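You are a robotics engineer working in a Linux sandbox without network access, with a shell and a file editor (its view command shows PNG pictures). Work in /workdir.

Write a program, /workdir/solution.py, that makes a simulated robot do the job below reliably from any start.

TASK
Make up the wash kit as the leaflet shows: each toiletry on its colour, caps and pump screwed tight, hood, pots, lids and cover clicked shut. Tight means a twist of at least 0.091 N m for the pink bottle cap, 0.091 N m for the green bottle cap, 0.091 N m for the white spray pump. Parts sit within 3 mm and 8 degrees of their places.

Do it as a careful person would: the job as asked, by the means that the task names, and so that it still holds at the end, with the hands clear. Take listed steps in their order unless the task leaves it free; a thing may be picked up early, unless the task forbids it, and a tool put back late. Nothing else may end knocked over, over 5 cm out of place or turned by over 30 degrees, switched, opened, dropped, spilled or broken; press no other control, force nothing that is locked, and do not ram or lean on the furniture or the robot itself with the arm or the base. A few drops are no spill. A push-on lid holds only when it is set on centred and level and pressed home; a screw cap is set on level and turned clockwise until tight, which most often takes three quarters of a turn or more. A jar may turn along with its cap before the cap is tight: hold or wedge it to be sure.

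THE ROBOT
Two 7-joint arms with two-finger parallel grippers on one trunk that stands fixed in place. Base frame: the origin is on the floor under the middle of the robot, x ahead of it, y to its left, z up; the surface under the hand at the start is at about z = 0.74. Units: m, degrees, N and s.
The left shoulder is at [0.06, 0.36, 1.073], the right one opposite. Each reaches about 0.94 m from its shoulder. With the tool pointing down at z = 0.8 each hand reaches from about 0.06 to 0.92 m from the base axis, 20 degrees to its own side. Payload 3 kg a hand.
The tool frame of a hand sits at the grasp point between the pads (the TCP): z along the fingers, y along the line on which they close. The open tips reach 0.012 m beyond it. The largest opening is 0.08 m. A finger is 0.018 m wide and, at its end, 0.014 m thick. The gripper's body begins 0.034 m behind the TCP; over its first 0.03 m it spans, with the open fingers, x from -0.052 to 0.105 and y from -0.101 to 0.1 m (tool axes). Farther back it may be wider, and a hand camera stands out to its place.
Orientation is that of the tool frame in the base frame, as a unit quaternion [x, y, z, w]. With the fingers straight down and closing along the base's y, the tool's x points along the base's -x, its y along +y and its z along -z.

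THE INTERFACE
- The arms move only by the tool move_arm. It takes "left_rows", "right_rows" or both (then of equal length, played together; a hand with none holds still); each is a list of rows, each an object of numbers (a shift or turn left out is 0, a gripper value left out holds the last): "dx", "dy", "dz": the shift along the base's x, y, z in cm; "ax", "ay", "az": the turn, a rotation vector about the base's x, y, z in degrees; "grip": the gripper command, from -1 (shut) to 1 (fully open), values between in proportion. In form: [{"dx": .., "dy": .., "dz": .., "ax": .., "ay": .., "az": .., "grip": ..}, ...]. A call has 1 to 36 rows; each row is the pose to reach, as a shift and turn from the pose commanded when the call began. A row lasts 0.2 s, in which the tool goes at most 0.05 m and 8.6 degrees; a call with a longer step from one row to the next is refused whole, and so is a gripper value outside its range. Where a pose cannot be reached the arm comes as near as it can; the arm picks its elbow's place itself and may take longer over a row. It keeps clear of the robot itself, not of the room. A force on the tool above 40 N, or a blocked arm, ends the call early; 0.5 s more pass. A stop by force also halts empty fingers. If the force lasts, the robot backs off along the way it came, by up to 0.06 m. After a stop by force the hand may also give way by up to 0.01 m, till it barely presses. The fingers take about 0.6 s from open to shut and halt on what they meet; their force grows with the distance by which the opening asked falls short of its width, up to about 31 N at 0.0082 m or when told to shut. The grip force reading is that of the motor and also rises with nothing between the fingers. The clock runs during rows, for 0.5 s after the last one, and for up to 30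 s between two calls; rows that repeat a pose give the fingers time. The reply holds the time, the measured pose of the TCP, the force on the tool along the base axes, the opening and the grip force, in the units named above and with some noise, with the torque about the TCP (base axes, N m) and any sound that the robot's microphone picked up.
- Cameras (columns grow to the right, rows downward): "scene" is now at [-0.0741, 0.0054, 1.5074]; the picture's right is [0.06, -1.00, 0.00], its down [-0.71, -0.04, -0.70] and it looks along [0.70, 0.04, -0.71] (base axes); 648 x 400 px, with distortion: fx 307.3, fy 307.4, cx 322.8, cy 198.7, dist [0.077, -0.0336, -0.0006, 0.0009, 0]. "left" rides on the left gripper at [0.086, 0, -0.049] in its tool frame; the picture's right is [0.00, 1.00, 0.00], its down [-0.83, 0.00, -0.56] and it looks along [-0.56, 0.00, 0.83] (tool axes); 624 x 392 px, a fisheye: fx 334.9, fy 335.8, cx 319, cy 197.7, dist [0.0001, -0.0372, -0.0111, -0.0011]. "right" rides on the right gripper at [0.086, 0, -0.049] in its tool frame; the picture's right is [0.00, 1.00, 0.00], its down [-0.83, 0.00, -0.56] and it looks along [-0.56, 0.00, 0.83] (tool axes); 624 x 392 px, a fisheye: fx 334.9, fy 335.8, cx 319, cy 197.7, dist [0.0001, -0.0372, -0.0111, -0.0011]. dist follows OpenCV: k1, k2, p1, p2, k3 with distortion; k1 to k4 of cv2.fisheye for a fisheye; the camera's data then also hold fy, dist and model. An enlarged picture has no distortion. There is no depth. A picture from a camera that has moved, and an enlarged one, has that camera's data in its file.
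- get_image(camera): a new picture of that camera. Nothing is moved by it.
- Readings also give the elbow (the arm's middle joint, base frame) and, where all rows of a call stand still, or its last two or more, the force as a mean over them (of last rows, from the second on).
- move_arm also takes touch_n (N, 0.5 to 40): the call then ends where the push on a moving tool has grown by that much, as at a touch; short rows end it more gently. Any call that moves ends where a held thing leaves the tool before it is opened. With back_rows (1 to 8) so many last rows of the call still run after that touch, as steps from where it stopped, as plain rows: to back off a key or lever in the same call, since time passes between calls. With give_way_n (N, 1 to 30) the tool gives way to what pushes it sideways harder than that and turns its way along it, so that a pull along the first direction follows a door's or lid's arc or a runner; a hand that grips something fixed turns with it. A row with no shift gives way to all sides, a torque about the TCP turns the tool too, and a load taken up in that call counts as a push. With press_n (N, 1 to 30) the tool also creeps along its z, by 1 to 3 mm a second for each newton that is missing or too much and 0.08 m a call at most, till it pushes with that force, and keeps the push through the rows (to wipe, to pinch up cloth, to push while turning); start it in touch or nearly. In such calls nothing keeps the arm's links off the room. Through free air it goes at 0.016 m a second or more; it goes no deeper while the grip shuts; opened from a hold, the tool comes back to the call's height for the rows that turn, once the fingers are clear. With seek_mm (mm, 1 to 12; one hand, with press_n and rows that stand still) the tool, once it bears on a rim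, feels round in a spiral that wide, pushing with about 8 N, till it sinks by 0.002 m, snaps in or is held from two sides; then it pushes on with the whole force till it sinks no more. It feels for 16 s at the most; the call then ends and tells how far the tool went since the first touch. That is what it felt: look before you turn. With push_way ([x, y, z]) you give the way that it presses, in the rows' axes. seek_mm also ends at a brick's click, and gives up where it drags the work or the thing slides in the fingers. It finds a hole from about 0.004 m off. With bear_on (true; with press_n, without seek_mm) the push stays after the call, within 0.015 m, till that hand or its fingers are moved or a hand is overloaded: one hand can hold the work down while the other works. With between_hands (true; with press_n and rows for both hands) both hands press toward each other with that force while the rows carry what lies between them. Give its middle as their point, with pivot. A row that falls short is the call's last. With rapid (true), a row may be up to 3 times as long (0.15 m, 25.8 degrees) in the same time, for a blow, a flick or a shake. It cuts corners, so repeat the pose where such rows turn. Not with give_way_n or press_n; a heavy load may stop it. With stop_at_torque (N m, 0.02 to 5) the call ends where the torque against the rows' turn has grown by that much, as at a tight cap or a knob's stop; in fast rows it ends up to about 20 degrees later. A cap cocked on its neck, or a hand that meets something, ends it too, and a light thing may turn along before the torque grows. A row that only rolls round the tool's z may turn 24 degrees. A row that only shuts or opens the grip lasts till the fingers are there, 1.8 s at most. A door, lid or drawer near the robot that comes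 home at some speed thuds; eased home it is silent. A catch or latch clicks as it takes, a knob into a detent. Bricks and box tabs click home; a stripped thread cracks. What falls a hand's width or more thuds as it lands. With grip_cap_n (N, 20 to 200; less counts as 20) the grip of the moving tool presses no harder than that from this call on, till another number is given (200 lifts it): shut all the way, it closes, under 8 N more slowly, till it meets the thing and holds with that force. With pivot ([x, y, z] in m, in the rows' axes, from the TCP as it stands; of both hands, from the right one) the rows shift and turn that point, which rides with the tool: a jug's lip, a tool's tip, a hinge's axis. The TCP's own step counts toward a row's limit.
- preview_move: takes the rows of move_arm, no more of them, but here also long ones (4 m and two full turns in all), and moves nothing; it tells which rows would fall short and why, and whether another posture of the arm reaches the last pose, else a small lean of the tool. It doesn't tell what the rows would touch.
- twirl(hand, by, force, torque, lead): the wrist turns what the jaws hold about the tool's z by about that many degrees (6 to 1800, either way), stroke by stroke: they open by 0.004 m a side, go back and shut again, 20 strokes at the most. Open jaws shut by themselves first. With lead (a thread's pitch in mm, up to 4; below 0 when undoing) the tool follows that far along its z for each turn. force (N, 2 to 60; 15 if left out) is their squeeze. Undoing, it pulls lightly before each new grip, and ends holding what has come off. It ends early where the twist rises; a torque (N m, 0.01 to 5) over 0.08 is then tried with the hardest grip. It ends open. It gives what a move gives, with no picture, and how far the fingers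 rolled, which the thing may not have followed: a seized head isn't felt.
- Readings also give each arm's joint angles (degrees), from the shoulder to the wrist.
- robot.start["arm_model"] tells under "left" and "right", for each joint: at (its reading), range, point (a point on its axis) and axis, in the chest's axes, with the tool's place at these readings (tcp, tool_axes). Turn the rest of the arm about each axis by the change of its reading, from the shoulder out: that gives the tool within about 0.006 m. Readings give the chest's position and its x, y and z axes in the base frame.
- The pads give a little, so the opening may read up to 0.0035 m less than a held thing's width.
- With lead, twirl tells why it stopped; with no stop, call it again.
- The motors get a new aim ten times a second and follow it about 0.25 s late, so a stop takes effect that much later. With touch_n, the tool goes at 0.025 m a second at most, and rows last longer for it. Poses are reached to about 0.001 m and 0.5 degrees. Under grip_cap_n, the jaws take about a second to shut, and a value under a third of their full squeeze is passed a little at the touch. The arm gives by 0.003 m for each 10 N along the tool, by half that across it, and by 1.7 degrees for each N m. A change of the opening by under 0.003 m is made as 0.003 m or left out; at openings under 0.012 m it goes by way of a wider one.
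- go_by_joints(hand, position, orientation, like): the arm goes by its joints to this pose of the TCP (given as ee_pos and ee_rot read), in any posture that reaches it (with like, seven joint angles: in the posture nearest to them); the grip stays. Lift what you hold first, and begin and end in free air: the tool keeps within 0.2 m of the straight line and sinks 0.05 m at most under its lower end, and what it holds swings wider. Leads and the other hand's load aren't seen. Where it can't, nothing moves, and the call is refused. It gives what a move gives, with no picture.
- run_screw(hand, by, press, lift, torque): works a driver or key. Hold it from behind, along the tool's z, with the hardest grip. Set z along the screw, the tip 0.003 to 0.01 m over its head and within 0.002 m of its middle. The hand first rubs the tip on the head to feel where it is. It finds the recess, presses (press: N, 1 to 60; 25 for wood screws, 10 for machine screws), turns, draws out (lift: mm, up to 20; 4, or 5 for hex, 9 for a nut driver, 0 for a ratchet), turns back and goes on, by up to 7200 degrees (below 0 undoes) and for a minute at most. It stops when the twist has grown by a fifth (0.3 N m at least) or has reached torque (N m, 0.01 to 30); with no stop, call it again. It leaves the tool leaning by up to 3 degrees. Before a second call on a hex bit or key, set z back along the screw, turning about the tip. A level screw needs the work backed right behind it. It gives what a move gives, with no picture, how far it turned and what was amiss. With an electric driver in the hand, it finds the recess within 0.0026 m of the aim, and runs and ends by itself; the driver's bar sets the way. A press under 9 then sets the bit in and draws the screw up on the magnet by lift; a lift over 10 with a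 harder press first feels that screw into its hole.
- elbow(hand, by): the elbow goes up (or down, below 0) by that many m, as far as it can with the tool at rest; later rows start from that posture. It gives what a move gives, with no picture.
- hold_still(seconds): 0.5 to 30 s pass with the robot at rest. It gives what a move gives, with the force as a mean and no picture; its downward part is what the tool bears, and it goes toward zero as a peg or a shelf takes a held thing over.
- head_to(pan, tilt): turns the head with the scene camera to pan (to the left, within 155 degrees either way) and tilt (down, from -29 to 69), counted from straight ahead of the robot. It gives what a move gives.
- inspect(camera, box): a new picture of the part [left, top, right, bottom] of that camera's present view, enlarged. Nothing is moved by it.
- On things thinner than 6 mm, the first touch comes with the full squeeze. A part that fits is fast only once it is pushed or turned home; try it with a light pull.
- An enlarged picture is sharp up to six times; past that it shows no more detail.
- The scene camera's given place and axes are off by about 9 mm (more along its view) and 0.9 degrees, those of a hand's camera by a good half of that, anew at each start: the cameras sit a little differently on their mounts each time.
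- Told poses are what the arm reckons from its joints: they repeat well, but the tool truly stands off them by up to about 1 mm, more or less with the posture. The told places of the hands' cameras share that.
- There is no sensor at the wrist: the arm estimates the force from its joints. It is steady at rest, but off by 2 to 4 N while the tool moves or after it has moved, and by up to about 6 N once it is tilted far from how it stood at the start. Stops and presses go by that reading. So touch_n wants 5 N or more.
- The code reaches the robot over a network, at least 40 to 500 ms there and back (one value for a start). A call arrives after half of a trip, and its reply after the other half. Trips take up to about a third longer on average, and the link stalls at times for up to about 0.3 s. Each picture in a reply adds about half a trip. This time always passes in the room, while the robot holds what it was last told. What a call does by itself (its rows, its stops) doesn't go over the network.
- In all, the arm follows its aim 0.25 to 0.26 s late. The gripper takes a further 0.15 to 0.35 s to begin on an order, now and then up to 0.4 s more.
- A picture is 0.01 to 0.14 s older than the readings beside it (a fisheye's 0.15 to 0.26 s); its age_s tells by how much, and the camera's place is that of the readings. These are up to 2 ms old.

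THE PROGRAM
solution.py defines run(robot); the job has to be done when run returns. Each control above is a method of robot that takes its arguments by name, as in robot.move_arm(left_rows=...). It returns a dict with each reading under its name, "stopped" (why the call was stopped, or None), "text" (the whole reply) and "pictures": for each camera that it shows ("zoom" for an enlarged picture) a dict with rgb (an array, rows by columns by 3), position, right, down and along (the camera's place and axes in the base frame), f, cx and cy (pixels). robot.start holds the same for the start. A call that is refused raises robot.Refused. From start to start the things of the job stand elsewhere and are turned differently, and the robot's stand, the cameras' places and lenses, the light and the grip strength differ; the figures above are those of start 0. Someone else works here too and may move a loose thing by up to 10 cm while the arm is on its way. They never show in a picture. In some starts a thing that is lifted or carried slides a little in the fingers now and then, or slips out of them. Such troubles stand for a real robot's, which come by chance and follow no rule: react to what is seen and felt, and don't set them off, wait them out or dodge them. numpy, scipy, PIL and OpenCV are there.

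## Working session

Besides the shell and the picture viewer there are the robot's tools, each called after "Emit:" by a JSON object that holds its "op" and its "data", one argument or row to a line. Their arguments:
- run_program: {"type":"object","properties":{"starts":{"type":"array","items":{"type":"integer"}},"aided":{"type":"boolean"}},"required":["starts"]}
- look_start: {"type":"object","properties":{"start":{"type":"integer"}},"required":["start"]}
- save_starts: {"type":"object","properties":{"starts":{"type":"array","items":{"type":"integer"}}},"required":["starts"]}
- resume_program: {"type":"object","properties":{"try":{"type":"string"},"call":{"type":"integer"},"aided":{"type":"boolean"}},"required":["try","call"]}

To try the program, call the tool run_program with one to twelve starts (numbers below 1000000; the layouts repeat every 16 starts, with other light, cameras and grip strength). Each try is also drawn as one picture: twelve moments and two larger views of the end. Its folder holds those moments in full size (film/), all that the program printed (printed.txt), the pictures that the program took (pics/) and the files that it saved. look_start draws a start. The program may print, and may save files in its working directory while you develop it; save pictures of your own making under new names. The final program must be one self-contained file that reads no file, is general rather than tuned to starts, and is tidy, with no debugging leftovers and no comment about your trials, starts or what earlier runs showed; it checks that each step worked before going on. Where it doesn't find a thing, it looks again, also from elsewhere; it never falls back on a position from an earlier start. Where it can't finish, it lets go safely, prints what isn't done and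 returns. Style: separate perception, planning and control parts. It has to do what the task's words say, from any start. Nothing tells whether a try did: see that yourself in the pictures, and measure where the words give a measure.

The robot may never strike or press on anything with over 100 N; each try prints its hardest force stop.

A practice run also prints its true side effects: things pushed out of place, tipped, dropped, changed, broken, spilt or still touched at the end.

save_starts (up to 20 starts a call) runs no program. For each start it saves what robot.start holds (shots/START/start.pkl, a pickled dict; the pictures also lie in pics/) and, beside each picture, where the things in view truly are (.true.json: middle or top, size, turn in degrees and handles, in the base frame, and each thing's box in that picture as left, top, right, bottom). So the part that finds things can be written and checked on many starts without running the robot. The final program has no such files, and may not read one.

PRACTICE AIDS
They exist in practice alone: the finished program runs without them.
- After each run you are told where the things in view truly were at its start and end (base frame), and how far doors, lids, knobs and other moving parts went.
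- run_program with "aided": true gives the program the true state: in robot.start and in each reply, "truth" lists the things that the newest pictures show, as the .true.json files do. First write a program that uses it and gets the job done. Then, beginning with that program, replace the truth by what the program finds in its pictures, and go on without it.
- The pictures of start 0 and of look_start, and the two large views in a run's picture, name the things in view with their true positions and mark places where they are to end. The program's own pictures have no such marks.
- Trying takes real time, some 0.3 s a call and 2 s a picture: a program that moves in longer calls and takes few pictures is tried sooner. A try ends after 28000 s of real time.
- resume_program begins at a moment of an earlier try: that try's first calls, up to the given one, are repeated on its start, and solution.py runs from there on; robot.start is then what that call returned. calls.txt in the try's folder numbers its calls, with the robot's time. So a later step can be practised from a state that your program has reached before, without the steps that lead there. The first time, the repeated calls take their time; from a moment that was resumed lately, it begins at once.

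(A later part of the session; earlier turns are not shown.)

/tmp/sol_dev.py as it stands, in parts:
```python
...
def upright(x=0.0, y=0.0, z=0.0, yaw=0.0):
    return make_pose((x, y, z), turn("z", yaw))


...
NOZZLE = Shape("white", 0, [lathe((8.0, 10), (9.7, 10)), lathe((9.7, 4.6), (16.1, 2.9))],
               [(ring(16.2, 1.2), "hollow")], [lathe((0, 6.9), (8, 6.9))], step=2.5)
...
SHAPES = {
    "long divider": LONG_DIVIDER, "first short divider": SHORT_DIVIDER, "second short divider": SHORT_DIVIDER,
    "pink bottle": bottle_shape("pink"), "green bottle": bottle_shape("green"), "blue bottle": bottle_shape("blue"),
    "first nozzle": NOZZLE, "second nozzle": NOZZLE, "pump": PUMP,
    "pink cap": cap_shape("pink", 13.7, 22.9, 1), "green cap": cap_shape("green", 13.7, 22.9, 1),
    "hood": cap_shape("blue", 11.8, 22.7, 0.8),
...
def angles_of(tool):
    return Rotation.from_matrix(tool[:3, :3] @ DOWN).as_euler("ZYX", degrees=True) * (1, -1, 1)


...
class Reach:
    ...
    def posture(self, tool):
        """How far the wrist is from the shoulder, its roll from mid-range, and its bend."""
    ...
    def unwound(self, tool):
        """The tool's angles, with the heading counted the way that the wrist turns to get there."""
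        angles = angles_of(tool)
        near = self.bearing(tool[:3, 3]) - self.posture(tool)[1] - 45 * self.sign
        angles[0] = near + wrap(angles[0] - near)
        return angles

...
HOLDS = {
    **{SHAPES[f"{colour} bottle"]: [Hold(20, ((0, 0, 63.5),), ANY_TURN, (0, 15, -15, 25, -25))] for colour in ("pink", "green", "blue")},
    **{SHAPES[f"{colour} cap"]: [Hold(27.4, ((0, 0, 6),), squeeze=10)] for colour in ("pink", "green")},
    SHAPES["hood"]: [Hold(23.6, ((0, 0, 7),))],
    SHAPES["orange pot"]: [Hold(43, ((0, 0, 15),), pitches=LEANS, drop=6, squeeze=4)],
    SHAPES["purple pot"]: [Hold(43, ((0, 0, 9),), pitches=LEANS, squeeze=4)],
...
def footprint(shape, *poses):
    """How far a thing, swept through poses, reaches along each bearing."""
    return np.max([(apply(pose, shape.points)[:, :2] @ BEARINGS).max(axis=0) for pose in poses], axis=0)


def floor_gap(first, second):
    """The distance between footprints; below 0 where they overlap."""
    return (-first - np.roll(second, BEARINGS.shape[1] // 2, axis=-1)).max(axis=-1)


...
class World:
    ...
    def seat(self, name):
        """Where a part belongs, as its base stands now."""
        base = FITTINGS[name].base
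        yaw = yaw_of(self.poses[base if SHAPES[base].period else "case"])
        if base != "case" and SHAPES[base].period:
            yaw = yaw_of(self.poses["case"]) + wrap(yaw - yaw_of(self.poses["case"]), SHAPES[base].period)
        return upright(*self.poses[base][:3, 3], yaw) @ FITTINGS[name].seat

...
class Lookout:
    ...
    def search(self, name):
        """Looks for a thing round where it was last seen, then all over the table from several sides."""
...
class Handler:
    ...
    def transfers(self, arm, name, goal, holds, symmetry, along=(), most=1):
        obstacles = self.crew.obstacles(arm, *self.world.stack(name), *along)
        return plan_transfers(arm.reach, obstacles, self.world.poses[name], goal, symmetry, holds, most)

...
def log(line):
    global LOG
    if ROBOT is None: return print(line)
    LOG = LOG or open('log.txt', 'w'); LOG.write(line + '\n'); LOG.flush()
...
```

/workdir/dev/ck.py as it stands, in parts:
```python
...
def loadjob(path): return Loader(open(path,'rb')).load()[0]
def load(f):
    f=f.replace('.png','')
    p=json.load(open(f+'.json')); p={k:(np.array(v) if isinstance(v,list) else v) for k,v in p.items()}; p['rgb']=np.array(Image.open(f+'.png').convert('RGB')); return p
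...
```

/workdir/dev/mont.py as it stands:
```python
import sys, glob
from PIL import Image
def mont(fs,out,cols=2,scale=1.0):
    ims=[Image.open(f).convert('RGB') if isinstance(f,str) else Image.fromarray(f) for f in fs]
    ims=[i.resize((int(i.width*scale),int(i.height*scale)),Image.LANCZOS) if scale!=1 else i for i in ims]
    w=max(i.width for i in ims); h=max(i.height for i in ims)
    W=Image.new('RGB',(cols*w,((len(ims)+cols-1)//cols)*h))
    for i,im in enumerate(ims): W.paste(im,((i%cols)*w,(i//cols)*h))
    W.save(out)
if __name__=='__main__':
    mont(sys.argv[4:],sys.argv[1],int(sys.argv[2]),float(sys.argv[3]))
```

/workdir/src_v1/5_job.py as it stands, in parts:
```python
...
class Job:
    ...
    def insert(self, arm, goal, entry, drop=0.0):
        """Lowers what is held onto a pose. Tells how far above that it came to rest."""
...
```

View /tmp/m.png

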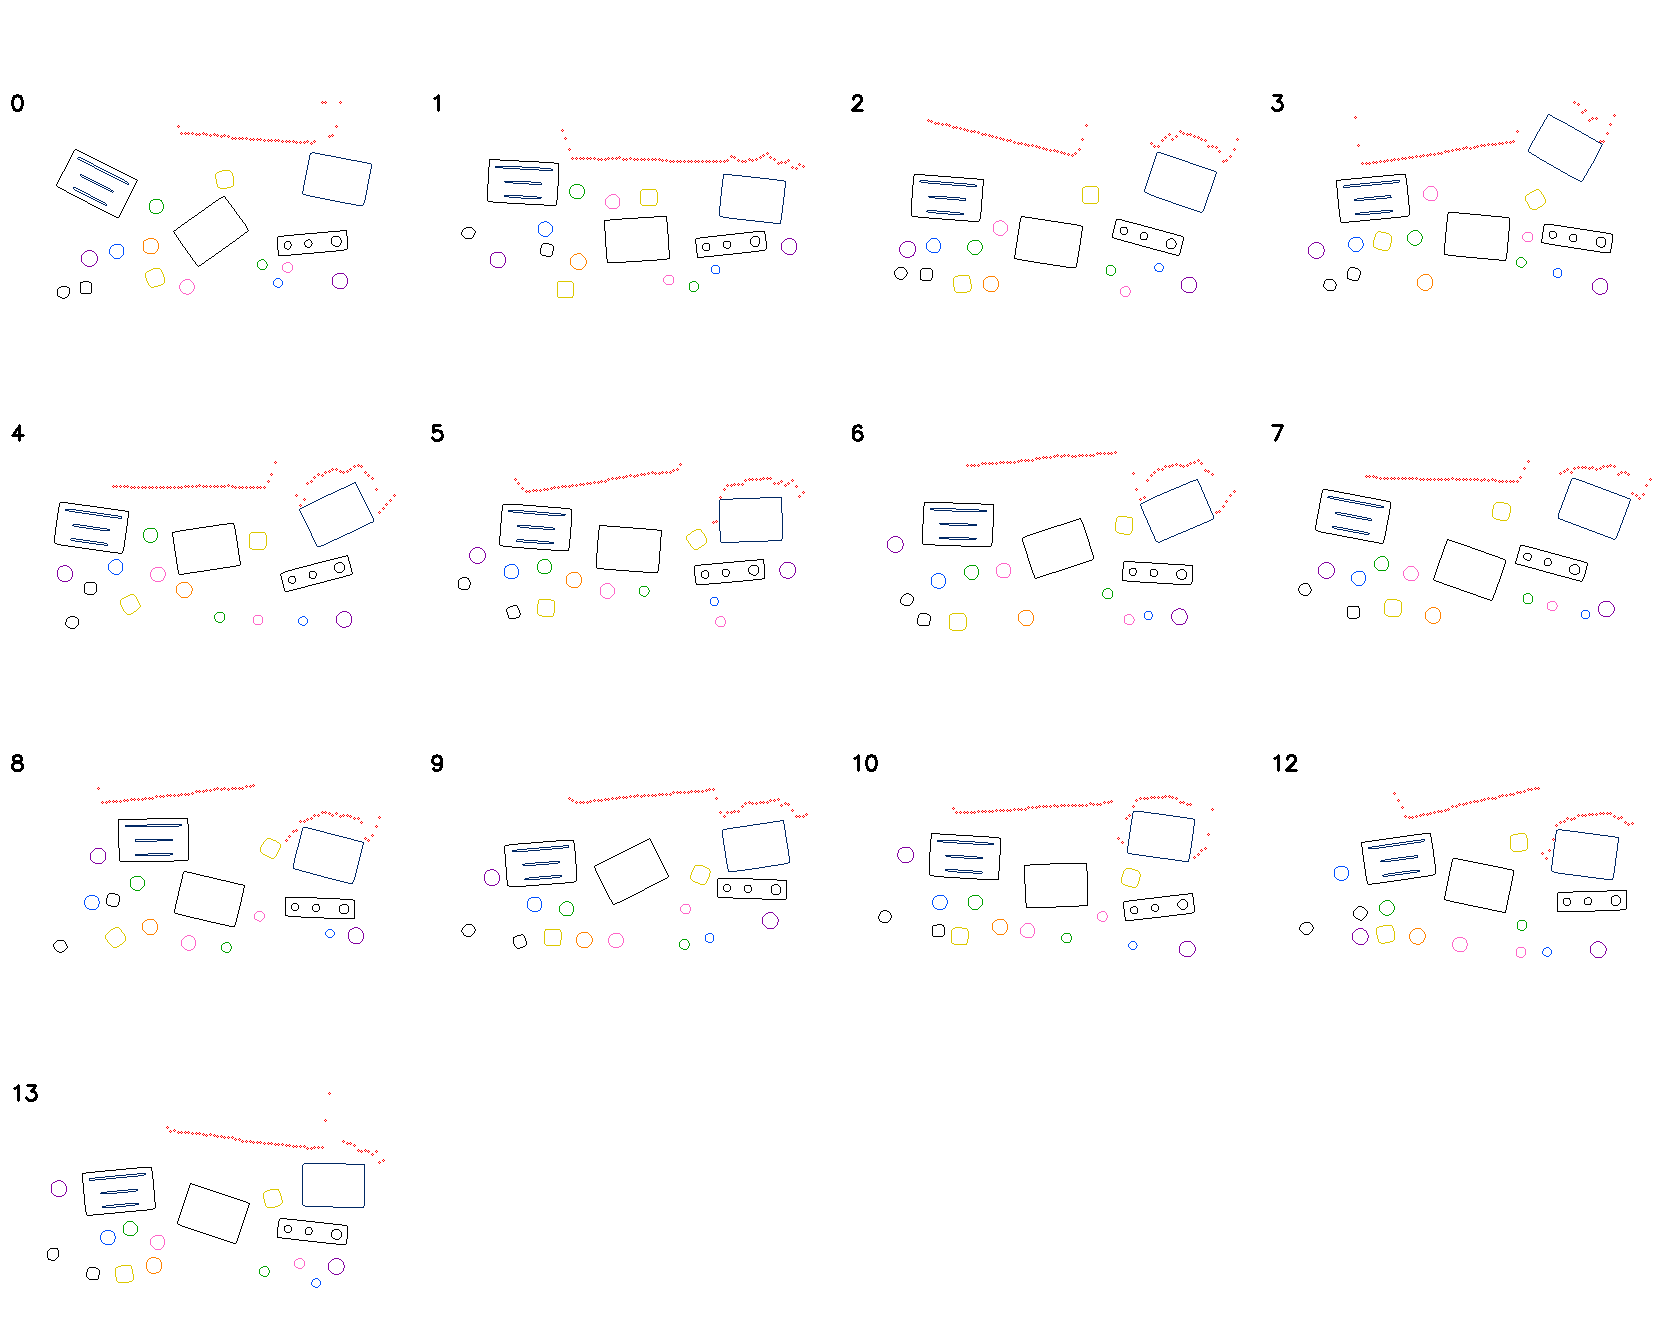

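```bash
cd /workdir && cat > /tmp/t3.py <<'E'
import re,glob,numpy as np
rows=[]
for f in glob.glob('runs/039_*/log.txt'):
    side=None
    for l in open(f):
        m=re.search(r'plan .* (left|right) ',l)
        if m: side=m[1]
        m=re.search(r'took.* j\[(.*?)\] m\[(.*?)\]',l)
        if m: rows.append((side,*map(int,m[1].split()),*map(int,m[2].split())))
for side,s in (('left',-1),('right',1)):
    a=np.array([r[1:] for r in rows if r[0]==side],float)
    d=a[:,2]-s*a[:,4]
    print(side,len(a),'j7 - roll',np.percentile(d,[0,10,50,90,100]),'corr j5',np.corrcoef(d,a[:,0])[0,1], 'roll range',a[:,4].min(),a[:,4].max())
    o=np.argsort(d); print(np.c_[a,d][o][[0,1,2,3,4,-5,-4,-3,-2,-1]])
E
python3 /tmp/t3.py; python3 -c "
import pickle
s=pickle.load(open('shots/0/start.pkl','rb')); print([ (j['at'],j['range']) for j in s['arm_model']['right']['joints']] if 'joints' in s['arm_model']['right'] else s['arm_model']['right'])"; python3 dev/mont.py /tmp/m.png 2 1.3 shots/3/pics/000_scene.png shots/11/pics/000_scene.png shots/14/pics/000_scene.png shots/15/pics/000_scene.png
```

```text
left 124 j7 - roll [-57. -45. -39. -29. -15.] corr j5 -0.6143442618278026 roll range -110.0 78.0
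[[ -4.  13.  27. 517. -84.  14. -57.]
 [ 13.  30. -13. 534. -41.  29. -54.]
 [  7.  76.  -5. 671. -44.  76. -49.]
 [  9.  52.   0. 680. -49.  52. -49.]
 [  4.  26.   0. 508. -47.  26. -47.]
 [-36.  43.  20. 553. -43.  37. -23.]
 [-50.  54. -50. 632.  29.  43. -21.]
 [-39.  42.  38. 529. -58.  35. -20.]
 [ -6.  24. -96. 478.  78.  28. -18.]
 [ -8.  21. -88. 469.  73.  26. -15.]]
right 87 j7 - roll [-65.  -47.2 -39.  -31.  -26. ] corr j5 -0.7895709237394591 roll range -103.0 99.0
[[  9.  20.  29. 580.  94.  21. -65.]
 [  5.  20.  32. 580.  94.  21. -62.]
 [  0.  19.  34. 580.  93.  21. -59.]
 [ 16.  17. -14. 426.  43.  16. -57.]
 [  9.  18.  -9. 437.  43.  18. -52.]
 [-22.  33.  20. 542.  50.  31. -30.]
 [-31.  46. -11. 622.  17.  42. -28.]
 [-26.  36.  10. 560.  38.  33. -28.]
 [-30.  42.   0. 593.  28.  38. -28.]
 [-30.  36. -23. 554.   3.  32. -26.]]
{'at': [4.93, 5.05, 4.84, 117.65, -0.48, 57.35, 9.94], 'range': [[-164.0, 164.0], [-99.0, 99.0], [-164.0, 164.0], [6.0, 174.0], [-164.0, 164.0], [-33.0, 179.0], [-209.0, 119.0]], 'point': [[0.06, -0.36, 0.0], [0.06, -0.36, 0.0], [0.0877, -0.3576, 0.3148], [0.1687, -0.3436, 0.3075], [0.531, -0.2803, 0.1696], [0.531, -0.2803, 0.1696], [0.6176, -0.265, 0.0626]], 'axis': [[0.0, 0.0, 1.0], [-0.086, 0.9963, 0.0], [0.0877, 0.0076, 0.9961], [-0.1694, 0.9855, 0.0074], [0.8289, 0.1466, -0.5399], [-0.1739, 0.9848, 0.0004], [-0.0006, 0.0003, -1.0]], 'slides': [False, False, False, False, False, False, False], 'tcp': [0.6175, -0.265, -0.0374], 'tool_axes': [[-1.0, -0.0013, 0.0006], [-0.0013, 1.0, 0.0003], [-0.0006, 0.0003, -1.0]]}
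```

View /tmp/m.png

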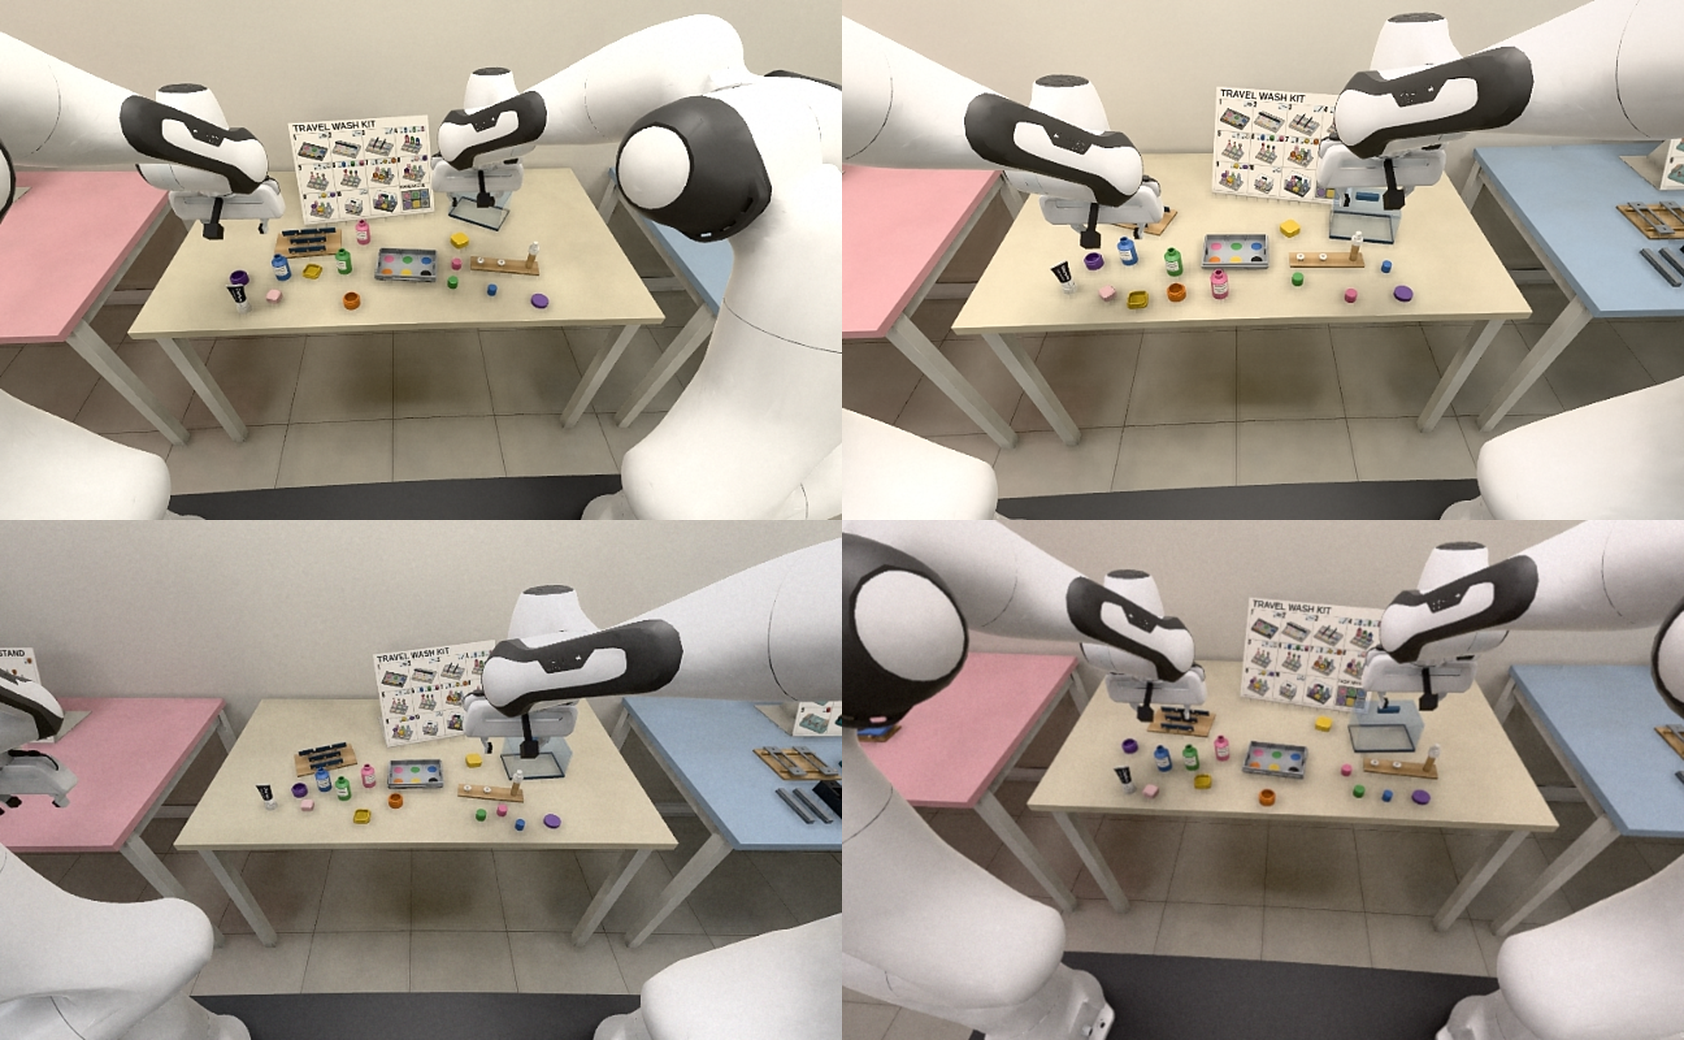

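```bash
cd /workdir && cat > /tmp/t4.py <<'E'
import sys; sys.path.insert(0,'/workdir/dev')
from ck import *
# table edge from scene pictures
for s,pts in ((3,((130,333),(663,321))),(11,((953-842,331),(1531-842,314))),(14,((175,847-520),(677,845-520))),(15,((1029-842,805-520),(1556-842,826-520)))):
    p=load(f'shots/{s}/pics/000_scene.png')
    K=np.array([[p['f'],0,p['cx']],[0,p['fy'],p['cy']],[0,0,1]])
    u=cv2.undistortPoints(np.array(pts,float)[:,None]/1.3,K,p['dist'])[:,0]
    for a in u:
        r=a[0]*p['right']+a[1]*p['down']+p['along']; print(s,(1000*(p['position']+r*(0.74-p['position'][2])/r[2])).round())
lay=pickle.load(open('dev/layouts.pkl','rb'))
g=[]
for k,(poses,bases,_) in lay.items():
    ns=[n for n in poses if not bases.get(n)]
    fp={n:footprint(SHAPES[n],poses[n]) for n in ns}
    gs=sorted((round(float(floor_gap(fp[a],fp[b]))),a,b) for a,b in itertools.combinations(ns,2))
    print(k,gs[:4])
E
python3 /tmp/t4.py
```

```text
3 [507. 645. 740.]
3 [ 483. -615.  740.]
11 [498. 642. 740.]
11 [ 504. -620.  740.]
14 [483. 613. 740.]
14 [ 485. -651.  740.]
15 [525. 627. 740.]
15 [ 531. -666.  740.]
10 [(20, 'soap', 'soap holder'), (36, 'orange pot', 'pink bottle'), (37, 'pink cap', 'case'), (37, 'soap lid', 'stand')]
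3 [(27, 'pink cap', 'stand'), (29, 'soap holder', 'blue bottle'), (30, 'green cap', 'case'), (35, 'soap', 'tube')]
4 [(20, 'blue bottle', 'rack'), (23, 'case', 'orange pot'), (34, 'case', 'soap lid'), (38, 'case', 'pink bottle')]
5 [(28, 'green bottle', 'rack'), (33, 'pink cap', 'hood'), (38, 'cover', 'soap lid'), (39, 'hood', 'stand')]
6 [(29, 'hood', 'pink cap'), (36, 'soap', 'tube'), (37, 'soap lid', 'cover'), (42, 'green cap', 'stand')]
7 [(26, 'hood', 'pot lid'), (28, 'stand', 'case'), (36, 'blue bottle', 'green bottle'), (38, 'rack', 'green bottle')]
8 [(21, 'soap', 'blue bottle'), (26, 'pot lid', 'stand'), (31, 'rack', 'case'), (32, 'hood', 'stand')]
9 [(19, 'stand', 'cover'), (21, 'purple pot', 'rack'), (26, 'soap lid', 'stand'), (33, 'rack', 'blue bottle')]
0 [(21, 'pink cap', 'stand'), (22, 'soap lid', 'case'), (25, 'hood', 'pink cap'), (29, 'soap', 'tube')]
1 [(21, 'soap', 'blue bottle'), (26, 'stand', 'cover'), (28, 'hood', 'stand'), (31, 'pink bottle', 'case')]
2 [(31, 'purple pot', 'blue bottle'), (31, 'purple pot', 'tube'), (32, 'pink bottle', 'case'), (34, 'soap holder', 'orange pot')]
12 [(23, 'soap', 'purple pot'), (26, 'soap holder', 'purple pot'), (28, 'soap holder', 'green bottle'), (31, 'stand', 'cover')]
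13 [(24, 'orange pot', 'pink bottle'), (27, 'blue bottle', 'green bottle'), (28, 'rack', 'green bottle'), (37, 'soap lid', 'stand')]
```

```bash
cd /workdir && cat > /tmp/t5.py <<'E'
import sys; sys.path.insert(0,'/workdir/dev')
from ck import *
job=loadjob('runs/039_start25/ck09.pkl'); w=job.world; arm=job.crew.right; name='first nozzle'
for c,way in job.handler.transfers(arm,name,w.seat(name),HOLDS[NOZZLE],0,most=10):
    t=w.poses[name]@upright(yaw=way.spins[0])@way.grasp
    print(c,angles_of(t),arm.reach.posture(t), arm.reach.unwound(t))
print(arm.reply['right_joint angles'], arm.reach.posture(arm.pose))
E
python3 /tmp/t5.py; grep -n "^19[3-8] " runs/039_start25/calls.txt
```

```text
8.717492925650198 [-167.   -0.    0.] (np.float64(595.7822602461063), np.float64(-140.17391868840775), np.float64(37.80115627126682)) [193.  -0.   0.]
[-13.0, -17.7, 4.6, 149.0, 2.2, 48.6, -10.1] (np.float64(351.9664040704755), np.float64(36.25535763293311), np.float64(48.6653017094117))
193:193 358.3 s move_arm
194:194 362.3 s move_arm
195:195 362.6 s inspect
196:196 365.9 s move_arm
197:197 366.2 s inspect
198:198 366.6 s preview_move
```

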